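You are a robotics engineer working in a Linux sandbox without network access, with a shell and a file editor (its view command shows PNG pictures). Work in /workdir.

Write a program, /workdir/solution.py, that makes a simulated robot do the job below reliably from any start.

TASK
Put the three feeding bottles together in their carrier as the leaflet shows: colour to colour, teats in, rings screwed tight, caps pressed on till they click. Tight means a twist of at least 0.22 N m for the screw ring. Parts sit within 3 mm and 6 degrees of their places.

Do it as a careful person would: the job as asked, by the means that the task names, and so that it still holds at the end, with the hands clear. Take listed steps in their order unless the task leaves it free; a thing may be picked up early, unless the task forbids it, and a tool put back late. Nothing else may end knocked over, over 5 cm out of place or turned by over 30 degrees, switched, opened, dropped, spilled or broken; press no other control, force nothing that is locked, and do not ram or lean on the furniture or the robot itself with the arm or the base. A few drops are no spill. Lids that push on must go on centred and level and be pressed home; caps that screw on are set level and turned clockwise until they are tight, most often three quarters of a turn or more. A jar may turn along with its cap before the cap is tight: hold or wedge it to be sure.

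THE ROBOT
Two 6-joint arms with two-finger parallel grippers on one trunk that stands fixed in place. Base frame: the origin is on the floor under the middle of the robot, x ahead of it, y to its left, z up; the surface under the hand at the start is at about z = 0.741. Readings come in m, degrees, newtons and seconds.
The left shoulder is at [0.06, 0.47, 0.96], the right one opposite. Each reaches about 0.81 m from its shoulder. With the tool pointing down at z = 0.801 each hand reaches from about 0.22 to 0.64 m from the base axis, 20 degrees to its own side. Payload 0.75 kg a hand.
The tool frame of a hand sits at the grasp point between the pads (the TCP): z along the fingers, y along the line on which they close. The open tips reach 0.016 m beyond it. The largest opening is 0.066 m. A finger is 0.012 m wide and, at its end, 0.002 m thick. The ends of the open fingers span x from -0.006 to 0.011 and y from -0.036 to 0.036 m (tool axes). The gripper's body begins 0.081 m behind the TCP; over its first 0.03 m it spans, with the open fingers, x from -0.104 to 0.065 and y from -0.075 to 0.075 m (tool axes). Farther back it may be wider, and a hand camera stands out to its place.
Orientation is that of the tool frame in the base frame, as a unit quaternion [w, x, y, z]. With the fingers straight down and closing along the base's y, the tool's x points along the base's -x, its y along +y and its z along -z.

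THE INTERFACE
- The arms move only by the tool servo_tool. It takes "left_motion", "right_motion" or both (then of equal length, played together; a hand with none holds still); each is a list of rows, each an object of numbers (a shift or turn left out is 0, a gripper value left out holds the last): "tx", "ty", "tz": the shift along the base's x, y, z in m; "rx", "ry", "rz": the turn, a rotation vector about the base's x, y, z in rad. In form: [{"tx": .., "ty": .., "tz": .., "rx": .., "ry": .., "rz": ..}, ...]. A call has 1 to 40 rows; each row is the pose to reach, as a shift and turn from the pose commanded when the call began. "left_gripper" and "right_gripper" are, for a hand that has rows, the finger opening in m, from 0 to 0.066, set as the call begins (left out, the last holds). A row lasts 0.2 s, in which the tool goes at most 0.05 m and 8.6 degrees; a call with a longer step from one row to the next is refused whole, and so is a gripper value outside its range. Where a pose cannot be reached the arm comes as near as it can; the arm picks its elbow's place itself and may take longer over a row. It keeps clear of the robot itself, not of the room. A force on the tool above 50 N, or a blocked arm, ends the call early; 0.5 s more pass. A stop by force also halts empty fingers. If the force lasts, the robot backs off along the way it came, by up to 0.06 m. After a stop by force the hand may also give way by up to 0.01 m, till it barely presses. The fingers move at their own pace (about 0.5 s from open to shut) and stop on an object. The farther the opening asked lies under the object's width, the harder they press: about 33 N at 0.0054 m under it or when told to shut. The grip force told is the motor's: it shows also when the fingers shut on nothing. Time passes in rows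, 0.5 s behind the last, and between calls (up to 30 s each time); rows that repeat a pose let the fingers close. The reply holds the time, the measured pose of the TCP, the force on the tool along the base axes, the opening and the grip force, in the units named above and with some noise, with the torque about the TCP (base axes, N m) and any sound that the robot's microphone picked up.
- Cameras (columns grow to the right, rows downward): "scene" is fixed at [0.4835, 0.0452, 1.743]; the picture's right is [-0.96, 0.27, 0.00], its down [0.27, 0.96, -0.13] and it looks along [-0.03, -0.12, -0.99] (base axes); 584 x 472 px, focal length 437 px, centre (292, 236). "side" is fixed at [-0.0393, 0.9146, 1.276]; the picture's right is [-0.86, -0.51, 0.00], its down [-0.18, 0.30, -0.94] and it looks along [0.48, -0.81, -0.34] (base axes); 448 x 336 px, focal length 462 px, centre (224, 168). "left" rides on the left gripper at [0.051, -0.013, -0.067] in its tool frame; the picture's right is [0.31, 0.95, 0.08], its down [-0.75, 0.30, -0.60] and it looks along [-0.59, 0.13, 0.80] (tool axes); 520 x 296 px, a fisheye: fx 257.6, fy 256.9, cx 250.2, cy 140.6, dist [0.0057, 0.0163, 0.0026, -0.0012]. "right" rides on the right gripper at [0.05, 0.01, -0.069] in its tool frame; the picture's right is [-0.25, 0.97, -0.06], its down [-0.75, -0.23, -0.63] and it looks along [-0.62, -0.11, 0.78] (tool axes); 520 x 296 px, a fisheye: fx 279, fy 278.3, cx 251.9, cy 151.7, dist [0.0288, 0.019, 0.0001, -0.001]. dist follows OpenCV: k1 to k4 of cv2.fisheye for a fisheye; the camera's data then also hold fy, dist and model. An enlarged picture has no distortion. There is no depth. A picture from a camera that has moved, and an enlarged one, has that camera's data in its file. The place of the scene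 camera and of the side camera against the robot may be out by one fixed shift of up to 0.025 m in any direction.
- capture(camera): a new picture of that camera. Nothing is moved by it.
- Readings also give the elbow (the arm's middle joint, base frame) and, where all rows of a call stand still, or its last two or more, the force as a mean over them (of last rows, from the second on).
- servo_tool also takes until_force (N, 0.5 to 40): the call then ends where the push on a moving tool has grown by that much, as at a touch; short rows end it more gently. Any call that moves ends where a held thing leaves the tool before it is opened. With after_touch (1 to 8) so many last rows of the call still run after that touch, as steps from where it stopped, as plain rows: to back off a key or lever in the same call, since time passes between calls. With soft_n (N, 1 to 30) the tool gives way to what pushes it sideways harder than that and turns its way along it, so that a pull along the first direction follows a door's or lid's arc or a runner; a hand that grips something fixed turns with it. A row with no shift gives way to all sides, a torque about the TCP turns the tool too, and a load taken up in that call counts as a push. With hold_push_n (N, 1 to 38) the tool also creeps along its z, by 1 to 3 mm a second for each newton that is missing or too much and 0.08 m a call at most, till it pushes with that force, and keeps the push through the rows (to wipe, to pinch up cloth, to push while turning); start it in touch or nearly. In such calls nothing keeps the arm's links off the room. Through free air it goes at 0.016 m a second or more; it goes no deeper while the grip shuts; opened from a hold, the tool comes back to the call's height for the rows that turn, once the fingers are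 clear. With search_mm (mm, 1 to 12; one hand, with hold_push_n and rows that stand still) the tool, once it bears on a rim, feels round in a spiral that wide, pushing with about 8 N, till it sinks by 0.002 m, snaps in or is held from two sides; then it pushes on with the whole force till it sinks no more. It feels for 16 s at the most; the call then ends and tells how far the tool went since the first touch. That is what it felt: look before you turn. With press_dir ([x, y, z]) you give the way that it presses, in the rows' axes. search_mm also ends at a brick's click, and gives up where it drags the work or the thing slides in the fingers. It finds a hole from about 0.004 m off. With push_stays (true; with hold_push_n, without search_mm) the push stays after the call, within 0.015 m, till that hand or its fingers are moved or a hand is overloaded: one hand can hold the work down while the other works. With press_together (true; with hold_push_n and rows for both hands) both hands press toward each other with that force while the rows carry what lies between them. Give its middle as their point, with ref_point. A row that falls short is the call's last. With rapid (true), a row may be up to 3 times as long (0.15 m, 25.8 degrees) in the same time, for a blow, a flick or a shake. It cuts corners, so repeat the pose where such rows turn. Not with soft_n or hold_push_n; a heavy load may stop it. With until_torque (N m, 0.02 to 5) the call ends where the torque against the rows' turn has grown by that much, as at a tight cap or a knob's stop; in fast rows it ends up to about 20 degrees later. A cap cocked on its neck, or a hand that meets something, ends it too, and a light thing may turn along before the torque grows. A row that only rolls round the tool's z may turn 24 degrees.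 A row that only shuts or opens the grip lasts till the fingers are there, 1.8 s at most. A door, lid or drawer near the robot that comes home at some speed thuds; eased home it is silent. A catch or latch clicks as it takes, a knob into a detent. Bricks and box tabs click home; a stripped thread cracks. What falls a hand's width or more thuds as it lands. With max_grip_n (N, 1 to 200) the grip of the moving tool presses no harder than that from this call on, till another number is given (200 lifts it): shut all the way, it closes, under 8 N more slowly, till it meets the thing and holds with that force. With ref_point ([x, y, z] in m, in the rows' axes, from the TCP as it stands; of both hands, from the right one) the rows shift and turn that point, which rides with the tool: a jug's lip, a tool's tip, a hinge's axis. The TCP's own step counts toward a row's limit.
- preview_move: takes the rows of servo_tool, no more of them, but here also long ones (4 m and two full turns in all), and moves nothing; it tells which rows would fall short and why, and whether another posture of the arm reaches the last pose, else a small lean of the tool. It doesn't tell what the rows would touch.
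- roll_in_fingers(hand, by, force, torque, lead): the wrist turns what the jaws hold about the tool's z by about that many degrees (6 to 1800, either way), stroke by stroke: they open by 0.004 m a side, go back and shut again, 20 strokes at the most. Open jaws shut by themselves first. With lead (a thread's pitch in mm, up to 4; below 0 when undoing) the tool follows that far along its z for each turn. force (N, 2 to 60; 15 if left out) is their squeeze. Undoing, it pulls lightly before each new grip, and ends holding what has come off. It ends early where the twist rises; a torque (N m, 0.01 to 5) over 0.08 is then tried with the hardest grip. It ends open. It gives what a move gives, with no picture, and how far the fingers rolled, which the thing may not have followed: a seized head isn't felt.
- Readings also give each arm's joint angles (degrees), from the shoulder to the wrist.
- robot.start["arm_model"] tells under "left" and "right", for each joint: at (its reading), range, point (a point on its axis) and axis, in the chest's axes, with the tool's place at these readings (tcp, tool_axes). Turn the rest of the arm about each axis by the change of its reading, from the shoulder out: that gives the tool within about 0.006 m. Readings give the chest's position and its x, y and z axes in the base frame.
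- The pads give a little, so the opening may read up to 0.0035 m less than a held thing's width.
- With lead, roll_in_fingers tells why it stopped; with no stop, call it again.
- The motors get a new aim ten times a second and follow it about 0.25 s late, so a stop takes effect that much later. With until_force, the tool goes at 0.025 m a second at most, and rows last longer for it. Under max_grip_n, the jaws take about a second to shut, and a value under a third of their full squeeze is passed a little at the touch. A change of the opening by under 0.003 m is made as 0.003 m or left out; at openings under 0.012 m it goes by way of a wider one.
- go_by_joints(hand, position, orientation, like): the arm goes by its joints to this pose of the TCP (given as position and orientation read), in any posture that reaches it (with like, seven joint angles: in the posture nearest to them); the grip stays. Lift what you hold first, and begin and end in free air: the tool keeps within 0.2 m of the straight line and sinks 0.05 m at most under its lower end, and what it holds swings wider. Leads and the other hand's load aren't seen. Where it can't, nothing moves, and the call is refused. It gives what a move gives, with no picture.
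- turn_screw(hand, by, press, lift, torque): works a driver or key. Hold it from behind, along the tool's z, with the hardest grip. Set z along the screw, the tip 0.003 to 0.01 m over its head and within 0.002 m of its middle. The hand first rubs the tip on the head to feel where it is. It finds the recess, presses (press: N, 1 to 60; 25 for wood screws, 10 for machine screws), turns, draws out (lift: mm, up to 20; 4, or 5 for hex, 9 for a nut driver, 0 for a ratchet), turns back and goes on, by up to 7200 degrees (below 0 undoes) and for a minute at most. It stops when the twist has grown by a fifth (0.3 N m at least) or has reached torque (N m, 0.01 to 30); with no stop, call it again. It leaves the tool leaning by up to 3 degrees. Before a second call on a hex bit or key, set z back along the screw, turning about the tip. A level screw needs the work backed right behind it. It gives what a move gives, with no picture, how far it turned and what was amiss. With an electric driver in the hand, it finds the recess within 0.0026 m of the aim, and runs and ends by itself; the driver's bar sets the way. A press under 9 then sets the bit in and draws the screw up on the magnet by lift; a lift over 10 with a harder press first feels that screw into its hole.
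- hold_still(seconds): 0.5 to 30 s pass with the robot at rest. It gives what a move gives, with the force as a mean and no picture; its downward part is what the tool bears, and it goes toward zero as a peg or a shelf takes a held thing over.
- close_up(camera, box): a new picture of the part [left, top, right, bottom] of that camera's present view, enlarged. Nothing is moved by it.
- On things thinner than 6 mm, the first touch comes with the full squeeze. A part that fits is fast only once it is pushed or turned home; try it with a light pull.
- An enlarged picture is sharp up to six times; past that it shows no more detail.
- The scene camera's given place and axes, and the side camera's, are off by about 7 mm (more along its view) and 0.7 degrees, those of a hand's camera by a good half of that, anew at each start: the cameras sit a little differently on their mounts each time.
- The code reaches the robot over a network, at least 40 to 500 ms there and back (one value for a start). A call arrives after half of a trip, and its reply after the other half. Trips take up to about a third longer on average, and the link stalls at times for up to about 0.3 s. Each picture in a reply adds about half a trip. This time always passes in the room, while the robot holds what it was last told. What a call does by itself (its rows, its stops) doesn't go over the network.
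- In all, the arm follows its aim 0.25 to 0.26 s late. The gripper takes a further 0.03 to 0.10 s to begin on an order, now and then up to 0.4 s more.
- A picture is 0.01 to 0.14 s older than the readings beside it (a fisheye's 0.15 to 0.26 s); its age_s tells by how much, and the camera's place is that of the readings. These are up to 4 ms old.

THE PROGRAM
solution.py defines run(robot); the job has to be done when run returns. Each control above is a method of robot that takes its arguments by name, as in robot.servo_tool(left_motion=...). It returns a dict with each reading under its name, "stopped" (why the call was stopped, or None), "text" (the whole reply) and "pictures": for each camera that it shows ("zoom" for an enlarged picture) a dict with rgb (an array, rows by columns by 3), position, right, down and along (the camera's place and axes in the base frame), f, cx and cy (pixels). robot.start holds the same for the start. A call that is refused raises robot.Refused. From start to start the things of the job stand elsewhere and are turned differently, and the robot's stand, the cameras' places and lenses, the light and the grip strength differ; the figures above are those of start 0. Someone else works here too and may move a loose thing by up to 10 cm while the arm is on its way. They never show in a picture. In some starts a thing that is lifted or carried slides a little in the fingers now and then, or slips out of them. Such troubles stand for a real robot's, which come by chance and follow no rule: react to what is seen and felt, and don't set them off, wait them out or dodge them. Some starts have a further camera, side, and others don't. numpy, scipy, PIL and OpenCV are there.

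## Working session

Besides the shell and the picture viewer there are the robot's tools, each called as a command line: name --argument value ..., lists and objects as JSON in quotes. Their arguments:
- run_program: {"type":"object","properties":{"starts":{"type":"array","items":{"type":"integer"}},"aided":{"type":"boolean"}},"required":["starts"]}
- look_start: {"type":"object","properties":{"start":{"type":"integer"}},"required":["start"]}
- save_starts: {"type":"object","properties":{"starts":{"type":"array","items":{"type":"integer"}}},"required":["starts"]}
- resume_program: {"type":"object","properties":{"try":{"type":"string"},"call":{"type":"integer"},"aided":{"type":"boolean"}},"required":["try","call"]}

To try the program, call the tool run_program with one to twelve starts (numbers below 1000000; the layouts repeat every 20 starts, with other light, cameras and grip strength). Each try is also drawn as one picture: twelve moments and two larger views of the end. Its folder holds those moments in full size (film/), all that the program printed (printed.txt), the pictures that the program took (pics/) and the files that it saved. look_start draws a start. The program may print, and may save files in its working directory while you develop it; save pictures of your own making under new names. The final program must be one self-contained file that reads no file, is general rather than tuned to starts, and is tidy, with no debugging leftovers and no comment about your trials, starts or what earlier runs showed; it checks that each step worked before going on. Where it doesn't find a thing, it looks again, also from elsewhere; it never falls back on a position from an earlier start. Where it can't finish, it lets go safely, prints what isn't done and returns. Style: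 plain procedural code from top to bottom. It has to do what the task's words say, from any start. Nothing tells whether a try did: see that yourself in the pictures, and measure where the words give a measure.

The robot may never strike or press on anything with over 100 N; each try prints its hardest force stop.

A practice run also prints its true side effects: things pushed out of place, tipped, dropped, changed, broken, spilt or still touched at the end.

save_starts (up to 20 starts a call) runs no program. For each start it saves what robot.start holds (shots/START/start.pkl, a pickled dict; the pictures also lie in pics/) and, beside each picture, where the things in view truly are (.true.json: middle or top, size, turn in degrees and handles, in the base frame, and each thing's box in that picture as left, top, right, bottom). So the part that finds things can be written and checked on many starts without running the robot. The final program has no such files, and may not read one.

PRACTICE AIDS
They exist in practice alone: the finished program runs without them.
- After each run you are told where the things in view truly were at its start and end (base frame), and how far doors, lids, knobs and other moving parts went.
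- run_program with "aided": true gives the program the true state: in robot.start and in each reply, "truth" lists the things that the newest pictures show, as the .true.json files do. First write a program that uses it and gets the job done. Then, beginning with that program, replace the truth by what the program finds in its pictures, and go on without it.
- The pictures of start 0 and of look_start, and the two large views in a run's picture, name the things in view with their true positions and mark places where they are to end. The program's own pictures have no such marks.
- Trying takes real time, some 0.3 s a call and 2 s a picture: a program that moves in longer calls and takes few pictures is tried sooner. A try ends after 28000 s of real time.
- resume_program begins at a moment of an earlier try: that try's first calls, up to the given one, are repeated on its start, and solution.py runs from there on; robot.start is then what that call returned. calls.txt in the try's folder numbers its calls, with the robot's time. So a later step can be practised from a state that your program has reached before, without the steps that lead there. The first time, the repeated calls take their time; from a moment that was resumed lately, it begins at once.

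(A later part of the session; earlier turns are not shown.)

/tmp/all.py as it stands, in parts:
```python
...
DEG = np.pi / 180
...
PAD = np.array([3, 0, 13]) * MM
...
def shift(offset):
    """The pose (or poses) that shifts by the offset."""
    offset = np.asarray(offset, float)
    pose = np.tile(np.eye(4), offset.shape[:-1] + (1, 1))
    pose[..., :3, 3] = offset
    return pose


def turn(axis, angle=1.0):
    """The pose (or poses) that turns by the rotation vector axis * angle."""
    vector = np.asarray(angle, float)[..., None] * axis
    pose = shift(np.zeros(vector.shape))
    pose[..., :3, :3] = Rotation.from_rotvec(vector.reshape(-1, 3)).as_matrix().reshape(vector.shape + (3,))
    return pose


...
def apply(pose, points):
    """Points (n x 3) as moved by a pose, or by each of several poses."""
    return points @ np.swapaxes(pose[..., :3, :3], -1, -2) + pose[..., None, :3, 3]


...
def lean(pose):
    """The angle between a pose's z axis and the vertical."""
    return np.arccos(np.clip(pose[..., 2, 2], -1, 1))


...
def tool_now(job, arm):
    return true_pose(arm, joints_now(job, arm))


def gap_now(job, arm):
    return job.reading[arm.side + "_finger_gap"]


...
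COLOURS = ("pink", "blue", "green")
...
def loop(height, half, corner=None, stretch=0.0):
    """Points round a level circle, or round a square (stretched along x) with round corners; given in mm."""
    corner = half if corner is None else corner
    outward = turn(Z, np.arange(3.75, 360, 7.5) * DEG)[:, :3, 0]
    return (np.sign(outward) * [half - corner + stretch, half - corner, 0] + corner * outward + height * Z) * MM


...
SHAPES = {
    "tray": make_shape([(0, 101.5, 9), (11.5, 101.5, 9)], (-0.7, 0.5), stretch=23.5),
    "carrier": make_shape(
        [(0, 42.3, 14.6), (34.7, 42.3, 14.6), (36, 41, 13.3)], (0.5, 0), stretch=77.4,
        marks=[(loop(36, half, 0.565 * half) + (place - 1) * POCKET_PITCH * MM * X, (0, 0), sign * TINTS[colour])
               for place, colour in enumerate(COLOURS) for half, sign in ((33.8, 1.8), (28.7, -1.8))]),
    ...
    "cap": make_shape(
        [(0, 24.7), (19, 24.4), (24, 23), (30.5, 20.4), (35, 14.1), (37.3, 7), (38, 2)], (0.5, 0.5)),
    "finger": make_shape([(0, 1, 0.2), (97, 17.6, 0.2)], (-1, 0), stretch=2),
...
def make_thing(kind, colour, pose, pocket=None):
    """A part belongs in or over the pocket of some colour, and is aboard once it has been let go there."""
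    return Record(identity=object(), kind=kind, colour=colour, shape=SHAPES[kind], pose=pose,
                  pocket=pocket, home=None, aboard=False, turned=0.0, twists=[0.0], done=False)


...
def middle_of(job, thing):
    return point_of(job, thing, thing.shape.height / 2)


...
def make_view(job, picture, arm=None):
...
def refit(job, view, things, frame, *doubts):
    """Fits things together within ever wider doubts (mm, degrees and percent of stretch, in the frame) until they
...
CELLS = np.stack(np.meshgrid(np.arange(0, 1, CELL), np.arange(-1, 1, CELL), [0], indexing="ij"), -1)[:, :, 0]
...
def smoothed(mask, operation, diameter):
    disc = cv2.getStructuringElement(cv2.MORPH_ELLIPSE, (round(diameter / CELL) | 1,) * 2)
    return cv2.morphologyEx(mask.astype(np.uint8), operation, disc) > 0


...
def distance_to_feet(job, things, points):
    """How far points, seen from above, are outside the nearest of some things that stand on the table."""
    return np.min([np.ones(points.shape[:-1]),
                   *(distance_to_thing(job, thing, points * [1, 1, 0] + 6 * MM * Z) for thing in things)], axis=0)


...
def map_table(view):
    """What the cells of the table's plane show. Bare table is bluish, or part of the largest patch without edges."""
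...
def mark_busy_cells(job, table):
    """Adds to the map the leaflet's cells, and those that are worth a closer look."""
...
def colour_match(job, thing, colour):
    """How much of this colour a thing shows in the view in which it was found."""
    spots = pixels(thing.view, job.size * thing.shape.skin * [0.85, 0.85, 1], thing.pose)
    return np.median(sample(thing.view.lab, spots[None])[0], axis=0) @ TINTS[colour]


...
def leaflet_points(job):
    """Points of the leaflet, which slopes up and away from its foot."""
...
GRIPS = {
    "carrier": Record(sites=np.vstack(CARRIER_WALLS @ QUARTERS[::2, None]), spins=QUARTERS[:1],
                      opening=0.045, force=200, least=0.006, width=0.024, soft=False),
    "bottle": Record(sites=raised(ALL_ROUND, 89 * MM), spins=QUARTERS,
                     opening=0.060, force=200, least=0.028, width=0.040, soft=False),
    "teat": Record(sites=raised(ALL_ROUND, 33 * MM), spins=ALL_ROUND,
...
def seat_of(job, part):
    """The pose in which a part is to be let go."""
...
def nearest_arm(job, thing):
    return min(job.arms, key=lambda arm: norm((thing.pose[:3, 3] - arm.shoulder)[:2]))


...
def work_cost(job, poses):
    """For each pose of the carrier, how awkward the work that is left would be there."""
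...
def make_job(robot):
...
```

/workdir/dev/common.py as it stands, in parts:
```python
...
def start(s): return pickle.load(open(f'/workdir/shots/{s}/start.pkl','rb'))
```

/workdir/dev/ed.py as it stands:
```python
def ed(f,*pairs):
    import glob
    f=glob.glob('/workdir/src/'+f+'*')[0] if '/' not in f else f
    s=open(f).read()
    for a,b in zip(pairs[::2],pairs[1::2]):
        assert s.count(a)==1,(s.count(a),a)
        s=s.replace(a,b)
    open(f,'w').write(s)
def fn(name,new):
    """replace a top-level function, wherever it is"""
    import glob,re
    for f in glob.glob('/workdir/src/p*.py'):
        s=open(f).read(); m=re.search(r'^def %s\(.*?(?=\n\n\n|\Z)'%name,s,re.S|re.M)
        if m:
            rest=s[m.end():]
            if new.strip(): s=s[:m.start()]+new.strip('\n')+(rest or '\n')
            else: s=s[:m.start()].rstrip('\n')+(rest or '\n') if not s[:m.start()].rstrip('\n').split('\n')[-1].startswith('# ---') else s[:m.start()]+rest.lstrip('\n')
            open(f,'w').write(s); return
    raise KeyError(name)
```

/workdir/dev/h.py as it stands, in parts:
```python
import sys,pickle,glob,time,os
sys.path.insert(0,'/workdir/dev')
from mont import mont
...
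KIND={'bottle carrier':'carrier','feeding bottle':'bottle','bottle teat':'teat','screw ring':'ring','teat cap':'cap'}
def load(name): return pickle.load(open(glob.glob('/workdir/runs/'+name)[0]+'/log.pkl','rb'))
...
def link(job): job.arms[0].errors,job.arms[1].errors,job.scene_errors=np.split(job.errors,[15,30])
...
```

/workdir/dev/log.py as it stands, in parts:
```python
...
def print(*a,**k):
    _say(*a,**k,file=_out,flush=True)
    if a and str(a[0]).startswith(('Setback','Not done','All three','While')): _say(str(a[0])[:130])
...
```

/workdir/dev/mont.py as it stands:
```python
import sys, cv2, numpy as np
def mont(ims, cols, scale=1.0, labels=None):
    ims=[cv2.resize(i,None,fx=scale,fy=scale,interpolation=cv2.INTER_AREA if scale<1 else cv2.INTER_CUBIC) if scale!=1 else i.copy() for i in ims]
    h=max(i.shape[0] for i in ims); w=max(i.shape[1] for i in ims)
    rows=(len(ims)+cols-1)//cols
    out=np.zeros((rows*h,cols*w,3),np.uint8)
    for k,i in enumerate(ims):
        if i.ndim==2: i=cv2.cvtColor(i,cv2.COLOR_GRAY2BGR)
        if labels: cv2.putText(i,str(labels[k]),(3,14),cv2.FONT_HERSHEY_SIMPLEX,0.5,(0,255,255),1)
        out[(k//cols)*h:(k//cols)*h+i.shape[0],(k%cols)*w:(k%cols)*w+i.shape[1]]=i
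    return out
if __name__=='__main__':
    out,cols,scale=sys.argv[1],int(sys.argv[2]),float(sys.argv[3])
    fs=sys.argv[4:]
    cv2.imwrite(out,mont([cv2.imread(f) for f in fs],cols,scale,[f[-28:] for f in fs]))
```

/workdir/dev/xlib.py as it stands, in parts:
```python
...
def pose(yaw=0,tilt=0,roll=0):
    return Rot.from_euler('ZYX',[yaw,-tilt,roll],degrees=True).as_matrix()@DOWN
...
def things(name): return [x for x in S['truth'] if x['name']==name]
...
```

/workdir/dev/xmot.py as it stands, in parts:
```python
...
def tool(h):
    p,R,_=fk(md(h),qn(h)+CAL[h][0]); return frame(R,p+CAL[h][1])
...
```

View /workdir/v/a.png

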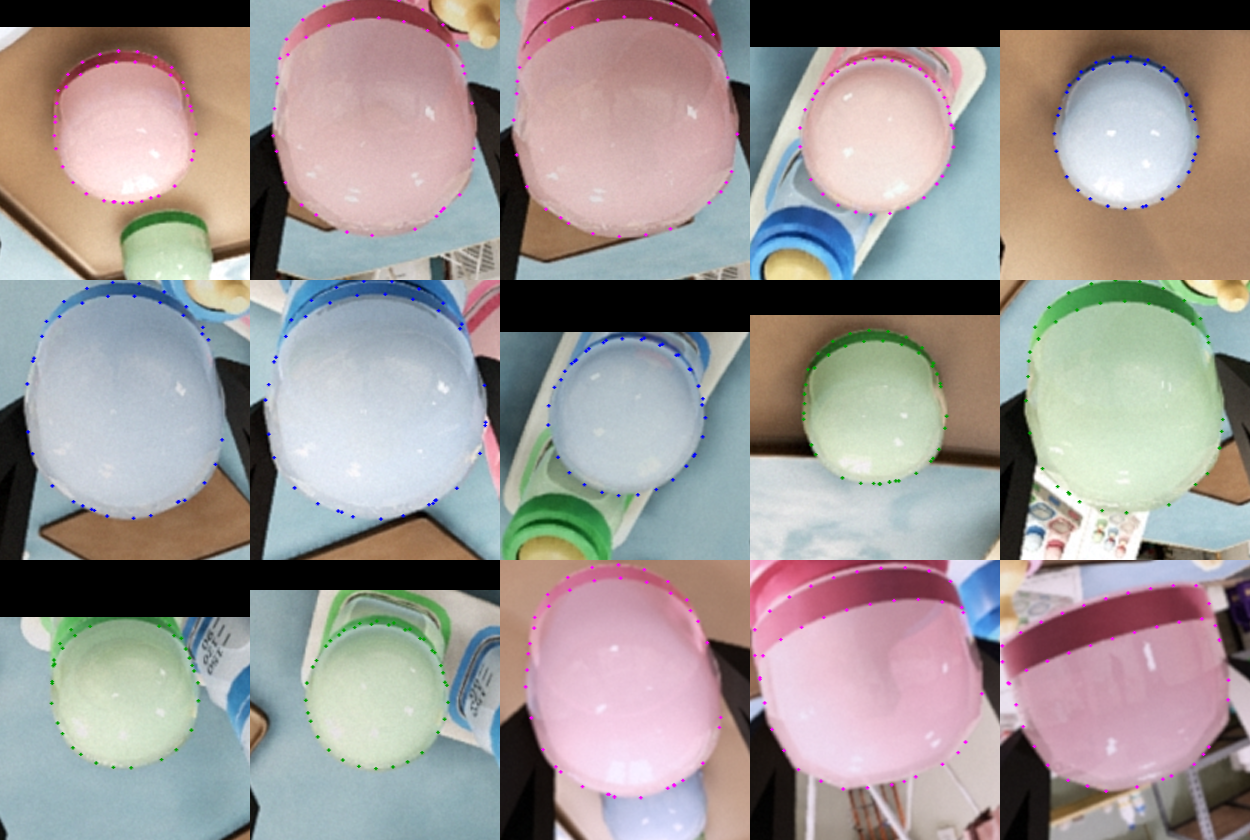

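```bash
cd /workdir && python3 - <<'E'
import sys; sys.path.insert(0,'/workdir/dev')
from ed import *
ed('p2','''[(0, 24.7), (19, 24.4), (24, 23), (30.5, 20.4), (35, 14.1), (37.3, 7), (38, 2)], (0.5, 0.5)),''','''[(0, 24.7), (19, 24.3), (29.8, 21), (36, 12.9), (38, 1.5)], (0.3, 0.7),
        marks=[(loop(7.1, 24.7), (0.5, -1.5), 0)]),''')
E
for k in teat ring bottle; do python3 dev/ds.py $k 030 027; done
cat > dev/c3.py <<'E'
from h import *
kind=sys.argv[1]; E=pickle.load(open('/tmp/ds_%s.pkl'%kind,'rb')); grip=GRIPS[kind]
for doubt in eval(sys.argv[2]):
    R=[]; hold=None
    for e in E:
        if not e['held']: continue
        job=e['job']; link(job); arm=job.arms[e['cam']=='right']; v=make_view(job,e['pic'],arm); tool=tool_now(job,arm); job.things=[]
        if e['first']:
            hold=inv(tool)@shift(e['centre']-SHAPES[kind].height/2*job.size*Z)@turn(Z,e['yaw']*DEG) if e['tilt']<2 and not (e['run'][-3:]=='218' and e['i']>540) else None
        if hold is None: continue
        c=make_thing(kind,'yellow',tool@hold); c.view=v
        if kind!='teat': c.colour=max(COLOURS,key=lambda k:colour_match(job,c,k))
        sq=1-float(sys.argv[3])*max(1-gap_now(job,arm)/job.size/grip.width,0); S=inv(hold)@np.diag([1,sq,1,1])@hold; c.pose=c.pose@S
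        s=refit(job,v,[c],tool@shift(PAD)@turn(Y,np.arctan2(hold[0,2],hold[2,2])),doubt,[5,1,5,4,20,8]); c.pose=c.pose@inv(S); hold=inv(tool)@c.pose
        R.append([*(middle_of(job,c)-e['centre'])*1000,lean(c.pose)/DEG-e['tilt'],s])
    R=np.array(R); print(doubt,len(R),'xy rms %.2f max %.1f z mean %.2f rms %.2f tilt rms %.2f max %.1f sup %.2f min %.2f'%(np.sqrt((R[:,:2]**2).sum(1).mean()),norm(R[:,:2],axis=1).max(),R[:,2].mean(),np.sqrt((R[:,2]**2).mean()),np.sqrt((R[:,3]**2).mean()),abs(R[:,3]).max(),R[:,4].mean(),R[:,4].min()))
E
python3 dev/c3.py cap "[[1.5,.7,1.5,2,5,.7],[1,.7,1,1,2,.7],[.5,.5,.5,.5,1,.7]]" .75;python3 dev/c3.py ring "[[1.5,.7,1.5,2,5,.7],[1,.7,1,1,2,.7],[.5,.5,.5,.5,1,.7]]" 0; for q in .6 .75 .9; do python3 dev/c3.py teat "[[1.5,.7,1.5,2,5,.7],[.7,.5,.7,1,2,.7]]" $q; done
```

```text
190
184
387
[1.5, 0.7, 1.5, 2, 5, 0.7] 26 xy rms 1.35 max 2.7 z mean 0.81 rms 1.07 tilt rms 1.55 max 3.0 sup 0.75 min 0.58
[1, 0.7, 1, 1, 2, 0.7] 26 xy rms 1.25 max 2.6 z mean 0.79 rms 1.02 tilt rms 0.88 max 2.0 sup 0.74 min 0.57
[0.5, 0.5, 0.5, 0.5, 1, 0.7] 26 xy rms 1.29 max 2.4 z mean 0.81 rms 1.02 tilt rms 1.31 max 4.5 sup 0.73 min 0.54
[1.5, 0.7, 1.5, 2, 5, 0.7] 95 xy rms 22.91 max 75.6 z mean -4.25 rms 13.58 tilt rms 6.78 max 27.2 sup 0.61 min 0.10
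[1, 0.7, 1, 1, 2, 0.7] 95 xy rms 22.01 max 63.9 z mean -4.73 rms 13.93 tilt rms 5.71 max 26.7 sup 0.62 min 0.10
[0.5, 0.5, 0.5, 0.5, 1, 0.7] 95 xy rms 21.35 max 62.7 z mean -4.35 rms 13.58 tilt rms 5.05 max 17.9 sup 0.61 min 0.10
[1.5, 0.7, 1.5, 2, 5, 0.7] 125 xy rms 19.89 max 99.4 z mean -7.57 rms 16.59 tilt rms 8.35 max 53.5 sup 0.64 min 0.10
[0.7, 0.5, 0.7, 1, 2, 0.7] 125 xy rms 21.74 max 100.2 z mean -7.00 rms 14.50 tilt rms 11.17 max 58.4 sup 0.64 min 0.10
[1.5, 0.7, 1.5, 2, 5, 0.7] 125 xy rms 19.82 max 99.4 z mean -5.02 rms 15.66 tilt rms 7.15 max 53.5 sup 0.66 min 0.10
[0.7, 0.5, 0.7, 1, 2, 0.7] 125 xy rms 21.68 max 100.2 z mean -4.16 rms 13.33 tilt rms 10.52 max 58.4 sup 0.66 min 0.10
[1.5, 0.7, 1.5, 2, 5, 0.7] 125 xy rms 19.82 max 99.4 z mean -3.54 rms 15.48 tilt rms 6.91 max 53.5 sup 0.68 min 0.10
[0.7, 0.5, 0.7, 1, 2, 0.7] 125 xy rms 21.68 max 100.2 z mean -2.94 rms 13.11 tilt rms 10.23 max 58.4 sup 0.68 min 0.10
```

```bash
cd /workdir && sed -i "s/        if e\['first'\]:/        if e['first'] or (hold is not None and norm((tool@hold@shift(SHAPES[kind].height\/2*job.size*Z))[:3,3]-e['centre'])>.008):/; s/        if not e\['held'\]: continue/        if not e['held'] or e['run'][:3]!='030': continue/" dev/c3.py
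python3 dev/c3.py ring "[[1.5,.7,1.5,2,5,.7],[1,.7,1,1,2,.7]]" 0; for q in .6 .75 .9; do python3 dev/c3.py teat "[[1.5,.7,1.5,2,5,.7],[1,.7,1,1,2,.7]]" $q; done; grep -h -A1 "off.* g3[45]" runs/030*/out.txt | grep gap | tr -s ' ' | tr '\n' ';'; grep -B12 -A3 "^Setback" runs/030_start210/out.txt | cut -c1-200
```

```text
[1.5, 0.7, 1.5, 2, 5, 0.7] 76 xy rms 1.39 max 4.7 z mean 0.02 rms 1.20 tilt rms 2.10 max 12.0 sup 0.69 min 0.23
[1, 0.7, 1, 1, 2, 0.7] 76 xy rms 1.18 max 3.4 z mean 0.13 rms 1.11 tilt rms 1.40 max 9.0 sup 0.68 min 0.22
[1.5, 0.7, 1.5, 2, 5, 0.7] 83 xy rms 3.73 max 29.5 z mean -2.52 rms 5.66 tilt rms 5.09 max 18.9 sup 0.63 min 0.10
[1, 0.7, 1, 1, 2, 0.7] 82 xy rms 4.11 max 33.3 z mean -2.77 rms 5.21 tilt rms 5.70 max 29.6 sup 0.62 min 0.10
[1.5, 0.7, 1.5, 2, 5, 0.7] 81 xy rms 3.67 max 29.5 z mean -0.97 rms 4.03 tilt rms 3.93 max 19.0 sup 0.67 min 0.10
[1, 0.7, 1, 1, 2, 0.7] 81 xy rms 3.95 max 33.3 z mean -1.11 rms 3.40 tilt rms 5.05 max 29.6 sup 0.66 min 0.10
[1.5, 0.7, 1.5, 2, 5, 0.7] 84 xy rms 3.61 max 29.5 z mean 0.31 rms 3.47 tilt rms 3.23 max 18.9 sup 0.68 min 0.10
[1, 0.7, 1, 1, 2, 0.7] 84 xy rms 3.85 max 33.3 z mean 0.07 rms 2.38 tilt rms 4.81 max 29.6 sup 0.68 min 0.10
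 gap 8.6 force 7; gap 8.6 force 6; gap 9.0 force 9; gap 9.7 force 10; gap 9.7 force 10; gap 9.7 force 10; gap 9.6 force 6; gap 9.9 force 6; gap 11.0 force 6; gap 9.9 force 9; gap 9.5 force 10; gap 10.3 force 6; gap 9.4 force 7; gap 9.1 force 6; gap 9.6 force 8;   ring 0.95#0 0.95#2 0.94#1 next 0.00   carrier 0.93#0 next 0.00    #6 fit carrier sup 0.93 share 1.00 d[-0. -0.  0.  0.  0.  0.] 
   ring 0.95#2 0.95#0 0.94#1 next 0.00   teat 0.98#2 0.98#1 0.97#0 next 0.00   bottle 0.85#7 0.84#8 0.81#2 next 0.29   cap 0.90#1 0.90#0 0.85#2 next 0.00 missing []
<0.95>[6/6 10][6/6 6][6/6 1][7/7 2][12/12 1][3/3 1][9/9 2][6/6 1]<0.84>[5/5 9][4/4 1][10/10 1][8/8 1][7/7 1][5/5 1][8/8 1][7/7 1]
size 0.9856 [ 1.1 -0.3 -0.1 -3.7  1.4  1.3  2.3  1.6  6.1] [ 0.6  0.1  0.3 -2.1 -0.5  1.  -2.2  0.6  9.4]
map residual 0.7
==== pink bottle call 39 t 116
   slide [-242.3  -18.2] 60 work 0.25 overlap [ 0.  0.  0.  5. 10. 10. 10. 10.  7.  0.  0.  0.]
   grasp right cost 1.12 tilt 35 strain 0.04 crowd 0.00 [ 41.  55.  65.  30.  30. -46.]
    #41 fit carrier sup 0.09 share 0.85 d[ 3.2 -1.8  0.   0.   0.  -0.3] E[76.6 -2.1  0.1] tilt 0/0 yaw -2
Setback: the carrier isn't where it was
     at call 41
    #49 fit carrier sup 0.09 share 1.00 d[-0.3  2.   0.   0.   0.   1.3] E[75.4 -0.8  0.1] tilt 0/0 yaw 0
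    #49 fit carrier sup 0.92 share 1.00 d[ 29.5 -67.1   0.    0.    0.    1.3] E[0.2 0.2 0.1] tilt 0/0 yaw 0
--
      [334] push 7 roll -10 off[-0.2  0.2 -1.3  0.1  0.2  0.1] F[-3.  8.  9.] T0.11 g48.4
      [335] push 7 roll 11 off[-0.  -0.1 -1.4 -0.1  0.1  0.1] F[ 0. -2. 13.] T0.08 g48.4
      [336] push 7 roll 35 off[-0.1  0.  -1.7 -0.1  0.2  0.2] F[-3.  6.  8.] T0.04 g48.4
      [337] push 7 roll 65 off[ 0.4 -0.  -2.1  0.   0.6  0.4] F[-3.  3.  9.] T0.06 g48.4
      [338] push 7 roll 91 off[ 0.9  0.1 -2.5  0.1  0.5  0.4] F[0. 2. 8.] T0.10 g48.4
      [339] push 7 roll 113 off[ 1.2  0.7 -2.5 -0.1  0.4  0.5] F[-0.  1. 11.] T0.07 g48.4
      [340] push 7 roll 139 off[ 1.2 -0.2 -2.9 -0.2  0.   0.2] F[ 2. -2. 11.] T0.06 g48.3
      [341] push 7 roll 166 off[ 0.8 -0.4 -2.9 -0.3  0.2  0.3] F[1. 1. 9.] T0.01 g48.3
      turned 332 E[ 0.2  0.2 -0.1] tilt 0/0
    #346 fit carrier+ sup 0.64 share 0.22 d[-0.  -0.6  0.   0.   0.  -0.3] E[-1.5  1.3  0.1] tilt 0/0 yaw -1
    #346 fit ring+ sup 0.69 share 0.91 d[-0.2 -0.1 -1.   0.1  0.1  0. ] E[-0.7 -0.  -1.1] tilt 0/0
 (-0.1 0.6 9.1|1) (0.2 0.3 7.6|2) (0.8 -0.5 7.2|2)
Setback: the fingers don't get down round the blue ring
     at call 349
    #357 fit carrier+ sup 0.74 share 0.93 d[1.3 0.8 0.  0.  0.  0.7] E[-0.3  0.3  0.1] tilt 0/0 yaw 0
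   ring 0.96#0 next 0.00   cap 0.89#0 0.89#2 0.85#1 next 0.00 missing []
```

```bash
cd /workdir && grep -h -E "^ \(" runs/030_start210/out.txt | sed -E 's/\(-?[0-9.]+ -?[0-9.]+ /(/g' | cut -c1-110 | tr -d '()' | awk '{printf "%s;", $0} END {print ""}'; echo;  grep -h -E "^ \(" runs/030_start212/out.txt runs/030_start214/out.txt | sed -E 's/\(-?[0-9.]+ -?[0-9.]+ /(/g' | cut -c1-110 | tr -d '()' | awk '{split($NF,a,"|"); if (a[1]>2.5) printf "%s;", $0} END {print ""}'; for s in 209 210 213 214 218; do echo $s; grep -E "held teat|==== .* teat" runs/030_start$s/out.txt | sed -E 's/.*(#[0-9]+).*sup ([0-9.]+).*E(.*)/\1 \2 \3/' | tr -s ' ' | tr '\n' ';' | sed 's/====/\n/g'; done
```

```text
 6.7|2 2.1|1 -0.6|1; 18.3|1 13.9|1 9.3|1 6.0|3 1.6|3 -0.7|2; 19.3|2 14.4|2 10.4|2 5.0|2 4.5|13 4.5|14; 8.7|1 5.5|2 1.6|2 -1.5|2; 17.6|2 13.7|2 9.1|2 4.5|2 2.9|8 2.8|10; 6.9|4 2.5|2 -0.2|4; 9.1|2 6.8|2 1.3|2 -0.9|2; 18.0|2 13.3|2 8.6|1 4.5|2 -1.4|2; 18.6|2 14.1|2 7.8|2 3.8|3 -0.4|2; 10.1|3 4.0|3 -0.3|3; 16.7|3 11.9|2 7.3|2 2.3|1 0.5|2; 9.4|2 4.5|2 1.2|3 -0.1|1; 16.5|1 11.3|1 5.7|2 1.0|3; 8.5|3 3.9|2 0.4|2; 17.2|2 12.8|2 7.0|3 1.5|3 0.5|2; 9.5|2 5.5|2 0.5|3; 17.3|3 11.4|2 7.1|2 1.5|2 1.5|3 1.3|4 1.3|6; 7.6|2 2.7|2 0.6|3; 6.7|2 0.3|2; 11.0|3 5.9|2 0.4|3; 17.3|3 11.5|2 5.7|2 3.8|8 1.2|10 1.0|10; 9.0|2 4.3|3 0.3|2; 9.1|1 7.6|2 7.2|2; 11.4|3 6.9|3 0.7|2; 9.0|3 5.1|2 -0.5|2; 16.3|2 10.9|2 6.4|3 1.5|5 1.4|5 1.3|7 1.2|8; 9.7|2 4.3|2 2.0|2 -0.8|2; 5.2|2 2.0|3 0.3|2; 7.3|1 5.0|2 0.5|3; 17.3|3 12.7|2 8.0|2 5.7|6 3.2|8 2.5|10; 10.0|2 5.5|2 0.2|2; 9.6|1 6.0|2 1.1|2 -1.9|2; 15.1|2 12.3|2 7.8|2 3.3|3 3.0|6; 9.2|0 8.9|-0 8.7|0; 8.1|2 3.7|2 -0.3|2; 17.0|2 12.4|3 8.2|2 3.5|3 1.8|6 1.6|6; 9.5|0 6.8|2 3.1|3 0.6|7;

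 18.7|2 13.2|2 7.9|3 4.2|6 3.3|9 3.2|13; 23.2|7 23.0|14 23.0|14; 16.9|2 14.9|3 9.7|2 5.2|2 4.2|6; 19.1|2 13.7|2 9.9|3 6.4|5 5.4|8 5.4|10; 18.9|1 14.6|3 9.3|2 7.0|5 7.2|11; 18.0|2 14.0|2 9.2|2 6.1|6 6.1|10; 19.8|2 14.7|2 10.5|2 7.1|4 6.9|9; 19.1|2 15.1|2 11.1|2 7.2|3 7.0|10; 18.9|2 13.7|1 10.0|3 7.0|6 6.9|11; 18.8|2 13.7|0 8.1|0 6.4|4 6.9|8; 17.5|2 13.2|2 8.9|2 6.8|6 6.8|10; 19.0|2 14.2|2 8.7|1 6.7|8 6.7|11; 18.6|2 13.9|0 9.3|2 8.2|2 7.4|5; 8.3|-1 7.1|-1 5.9|-0 4.2|-0 3.8|0; 17.8|2 13.6|2 8.6|4 6.4|7 4.9|10 3.2|9; 17.3|2 11.6|2 7.8|4 7.0|8 6.4|9; 17.4|3 13.1|3 7.8|3 6.9|7 6.0|9; 16.6|2 11.5|3 8.1|5 6.4|7 5.9|9; 12.8|3 9.5|7 8.0|6 7.6|7; 16.1|3 11.9|2 7.7|3 5.8|5 5.4|7; 16.9|2 11.8|2 7.7|3 6.1|6 5.4|6; 17.2|3 11.6|2 6.6|2 5.2|6 4.1|7 3.6|8; 16.9|2 12.5|2 6.3|4 4.8|6 4.2|8; 17.8|1 13.3|2 8.7|2 5.4|6 4.8|7; 17.6|2 13.9|1 10.4|3 6.1|1 4.9|6 4.5|4;
209

 pink teat call 141 t 255;#148 0.86 [-0.4 1.4 -1.1] tilt 1/0;#150 0.84 [-0.2 1. -0.1] tilt 1/1;#155 0.85 [ 0.3 1.2 -0.2] tilt 1/0;#160 0.84 [ 0.2 0.5 -1.2] tilt 1/0;
 blue teat call 165 t 289;#172 0.83 [-0.6 1.4 -0.9] tilt 1/0;#174 0.72 [-0.1 0.1 0.8] tilt 0/0;#179 0.71 [-0.2 0.5 0.4] tilt 1/0;#185 0.54 [-0.9 1. -0.9] tilt 1/0;#185 0.62 [-0.6 1.1 -3.2] tilt 1/7;
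 green teat call 190 t 325;#197 0.75 [-0.3 1. -0.3] tilt 1/2;#199 0.75 [-0.1 1.4 -0.1] tilt 2/0;#204 0.69 [-0.4 0.1 0.1] tilt 2/0;#210 0.66 [-1.3 2.8 -0.1] tilt 2/1;210

 pink teat call 150 t 317;#157 0.82 [ 0.1 0.1 -0. ] tilt 0/0;#159 0.77 [-1.3 0.3 -2.9] tilt 0/0;#164 0.77 [-0.9 0.2 -3. ] tilt 1/1;#169 0.78 [-0.2 -0.4 -2.4] tilt 1/1;
 blue teat call 174 t 358;#181 0.82 [0.6 1. 0. ] tilt 0/0;#183 0.85 [-1. 0.2 -4.2] tilt 0/2;#189 0.74 [-0.5 0.2 -3.8] tilt 2/0;#193 0.82 [-1.3 0.4 -4.1] tilt 2/1;
 green teat call 198 t 399;#205 0.78 [-0.1 0.2 0.1] tilt 1/0;#207 0.82 [-0.7 -0.3 -3.9] tilt 0/0;#212 0.77 [-1.2 0. -3.9] tilt 1/1;#217 0.76 [-0.7 -0.6 -3.7] tilt 1/1;213

 pink teat call 154 t 285;#161 0.82 [-0.3 0.1 0.4] tilt 0/0;#163 0.79 [-0.8 0.3 0.4] tilt 0/0;#168 0.77 [-0.1 0.1 0.1] tilt 1/2;#174 0.76 [-0.7 0.2 -0.3] tilt 1/2;
 blue teat call 179 t 322;#186 0.52 [-1.1 -0.6 -0.3] tilt 0/1;#186 0.58 [ 0.5 -1.3 -0.1] tilt 0/7;#188 0.66 [-0.9 0.6 -0.5] tilt 1/1;#193 0.75 [-0.5 0.2 0.1] tilt 1/0;#201 0.81 [-0.3 1. -1. ] tilt 1/2;
 green teat call 206 t 360;#213 0.74 [ 0.2 0.2 -0.4] tilt 0/1;#215 0.77 [-1.1 0.9 -1.7] tilt 1/0;#220 0.79 [-0.2 0.5 -1.2] tilt 1/1;#225 0.77 [-0. 1.4 -0.8] tilt 1/1;214

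 pink teat call 141 t 240;#148 0.61 [-0.2 0.2 -0.9] tilt 0/0;#150 0.75 [-0.7 1.3 -1.3] tilt 20/20;#156 0.73 [-0.2 1.1 -2. ] tilt 0/0;#161 0.69 [-0.5 2.1 -1. ] tilt 0/1;
 blue teat call 166 t 273;#173 0.88 [-0. 0.4 -0.6] tilt 0/1;#175 0.83 [-0.9 0.7 -0.7] tilt 1/1;#180 0.69 [ 0.1 0.9 -2. ] tilt 0/1;#185 0.77 [ 0.2 0.5 -1.1] tilt 0/0;
 green teat call 190 t 303;#197 0.86 [-0.3 0. 0.9] tilt 1/0;#199 0.82 [-0.6 0.6 0.1] tilt 0/1;#204 0.77 [-0.7 1.7 -0.1] tilt 2/1;#210 0.80 [-0.6 1.6 0.3] tilt 1/2;218

 pink teat call 142 t 262;#149 0.78 [0.4 0.6 0.6] tilt 0/0;#151 0.65 [-0.4 -0.1 1.5] tilt 0/1;#156 0.73 [-1. 0. 1.3] tilt 0/1;#162 0.71 [-0.6 0.1 0.8] tilt 0/1;
 blue teat call 167 t 297;#174 0.72 [0.3 0.3 0.8] tilt 0/1;#176 0.62 [ 0.1 -0.2 -0.5] tilt 1/3;#181 0.77 [-0.3 -0.2 -0.3] tilt 2/1;#187 0.75 [-0.2 -0.2 -0. ] tilt 1/1;
 green teat call 192 t 333;#199 0.78 [-0.1 0.1 -0.5] tilt 1/1;#201 0.73 [-0.1 0.4 0. ] tilt 1/1;#211 0.75 [ 0.5 0.2 -0.7] tilt 1/1;#219 0.34 [-1.1 0.9 -1.1] tilt 0/3;#219 0.45 [-0.1 -0.5 -4.4] tilt 0/10;#222 0.55 [ 0.6 0.8 -4.2] tilt 8/2;#222 0.63 [ 0. 0.9 -0.5] tilt 8/7;#227 0.67 [-0.4 0.2 -3.4] tilt 10/1;#233 0.58 [-0.2 0.5 -2. ] tilt 10/3;#233 0.56 [-0.6 0.9 1.3] tilt 10/16;
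```

```bash
cd /workdir && cat > dev/tj.py <<'E'
# jobs built from the truth of saved starts
from h import *
import json,io,contextlib
def truth_job(s):
    st=pickle.load(open('/workdir/shots/%d/start.pkl'%s,'rb')); job=make_job(Record(start=st)); T={}
    for f in glob.glob('/workdir/shots/%d/pics/*.true.json'%s):
        for x in json.load(open(f))['things']: T[x['name'],tuple(x['centre'])]=x
    T=list(T.values()); c=[x for x in T if x['name']=='bottle carrier']
    if not c: return None
    job.size=c[0]['size'][0]/.2394
    def pose(x,z): return shift([*x['centre'][:2],z])@turn(Z,x['yaw']*DEG)
    job.carrier.pose=pose(c[0],0); job.things=[job.carrier]
    for k in('bottle','teat','ring','cap'):
        for p,x in zip([p for p in job.parts if p.kind==k],[x for x in T if KIND.get(x['name'])==k]): p.pose=pose(x,.004); job.things.append(p)
    job.trays=[make_thing('tray','brown',pose(x,0)@turn(Z,np.pi/2)@np.diag([x['size'][1]/.25/job.size,x['size'][0]/.203/job.size,1/job.size,1])) for x in T if 'tray' in x['name']]
    if len(job.things)<13 or len(job.trays)<2: return None
    job.overview=make_view(job,st['pictures']['scene']); job.table=map_table(job.overview); mark_busy_cells(job,job.table); job.leaflet=leaflet_points(job)
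    hull=cv2.fillConvexPoly(np.zeros(job.table.bare.shape,np.uint8),cv2.convexHull(cv2.findNonZero(job.table.bare.astype(np.uint8))),1)>0
    job.table.bare=hull&(distance_to_feet(job,job.trays+[job.carrier],CELLS)>.005)&~smoothed(job.table.leaflet,cv2.MORPH_CLOSE,.06)
    for a in job.arms:
        a.mounted=any(nearest_arm(job,p) is a for p in job.parts); a.last_view=make_view(job,st['pictures'][a.side],a)
    return job
def quiet(f,*a):
    o=io.StringIO(); r=None
    with contextlib.redirect_stdout(o):
        try: r=f(*a)
        except Setback as e: print('SETBACK',e)
    return r,o.getvalue()
if __name__=='__main__':
  kinds=sys.argv[1].split(','); exec(sys.argv[2] if len(sys.argv)>2 else '')
  for s in range(300,340):
    job=truth_job(s)
    if not job: continue
    arms=[a for a in job.arms if a.mounted]; out=[]
    if work_cost(job,job.carrier.pose[None])[0]>.7:
        way,o=quiet(slide_way,job); sk=apply(way,job.size*job.carrier.shape.skin); out.append('w%.2f ov%.0f'%(work_cost(job,way[-1:])[0],-1000*min(0,min((np.maximum(abs(q[...,0])*norm(t.pose[:3,0])-.125*job.size*norm(t.pose[:3,0]),abs(q[...,1])*norm(t.pose[:3,1])-.1015*job.size*norm(t.pose[:3,1]))).min() for t in job.trays for q in [apply(inv(t.pose),sk)])))); job.carrier.pose=way[-1]
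    for p in job.parts:
        if p.kind in kinds:
            r,o=quiet(plan_grasp,job,p,seat_of(job,p),arms); w=o.split(); out.append('%s%s:%s/%s/%s'%(p.kind[0],w[1][0],w[3][:3],w[5],w[9][1:])+('@%.0f'%((r[1]@shift(PAD))[2,3]*1000-4) if r else ''))
        p.pose=seat_of(job,p); p.aboard=True
    print(s,*out)
E
python3 dev/tj.py bottle "GRIPS['bottle'].sites=raised(QUARTERS,.056); GRIPS['bottle'].opening=.066"
```

```text
300 w0.27 ov0 bl:0.2/23/.00@54 bl:0.5/16/.00@54 bl:0.0/8/.00@54
302 w0.23 ov0 bl:0.2/16/.00@58 bl:0.0/0/.00@58 bl:0.0/0/.00@58
303 w0.21 ov0 bl:0.2/23/.00@57 bl:0.2/8/.04@57 bl:0.0/8/.00@57
307 w0.21 ov0 bl:0.1/0/.00@59 bl:0.0/0/.00@59 bl:0.1/16/.00@59
310 w0.17 ov6 bl:0.0/8/.00@55 bl:0.3/8/.00@55 bl:0.1/16/.00@55
312 w0.18 ov0 bl:0.6/23/.06@53 bl:0.0/0/.00@53 bl:0.0/0/.00@53
313 w0.20 ov0 bl:0.4/16/.06@59 bl:0.0/0/.00@59 bl:0.0/0/.00@59
314 w0.19 ov0 bl:0.7/8/.00@54 bl:0.0/0/.00@54 bl:0.5/35/.00@54
318 w0.22 ov0 bl:0.0/0/.00@57 bl:0.0/8/.00@57 bl:0.1/23/.00@57
319 w0.21 ov0 bl:0.8/8/.03@58 bl:0.2/23/.00@58 bl:0.0/0/.00@58
320 w0.27 ov0 bl:0.2/23/.00@54 bl:0.5/16/.00@54 bl:0.0/8/.00@54
322 w0.23 ov0 bl:0.2/16/.00@58 bl:0.0/0/.00@58 bl:0.0/0/.00@58
325 w0.19 ov0 bl:0.0/8/.00@56 bl:0.0/0/.00@56 bl:0.3/29/.00@56
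326 w0.19 ov0 bl:0.4/0/.02@54 bl:0.0/0/.00@54 bl:0.3/29/.00@54
327 w0.21 ov0 bl:0.1/0/.00@59 bl:0.0/0/.00@59 bl:0.1/16/.00@59
329 w0.18 ov0 bl:0.3/8/.08@54 bl:0.0/0/.00@54 bl:0.1/16/.00@54
330 w0.22 ov0 bl:0.0/8/.00@55 bl:0.3/8/.00@55 bl:0.1/16/.00@55
332 w0.18 ov0 bl:0.6/23/.06@53 bl:0.0/0/.00@53 bl:0.0/0/.00@53
334 w0.19 ov0 bl:0.7/8/.00@54 bl:0.0/0/.00@54 bl:0.5/35/.00@54
337 w0.20 ov0 bl:0.6/16/.09@56 bl:0.0/8/.00@56 bl:1.4/52/.00@56
338 w0.22 ov0 bl:0.0/0/.00@57 bl:0.0/8/.00@57 bl:0.1/23/.00@57
339 w0.21 ov0 bl:0.8/8/.03@58 bl:0.2/23/.00@58 bl:0.0/0/.00@58
```

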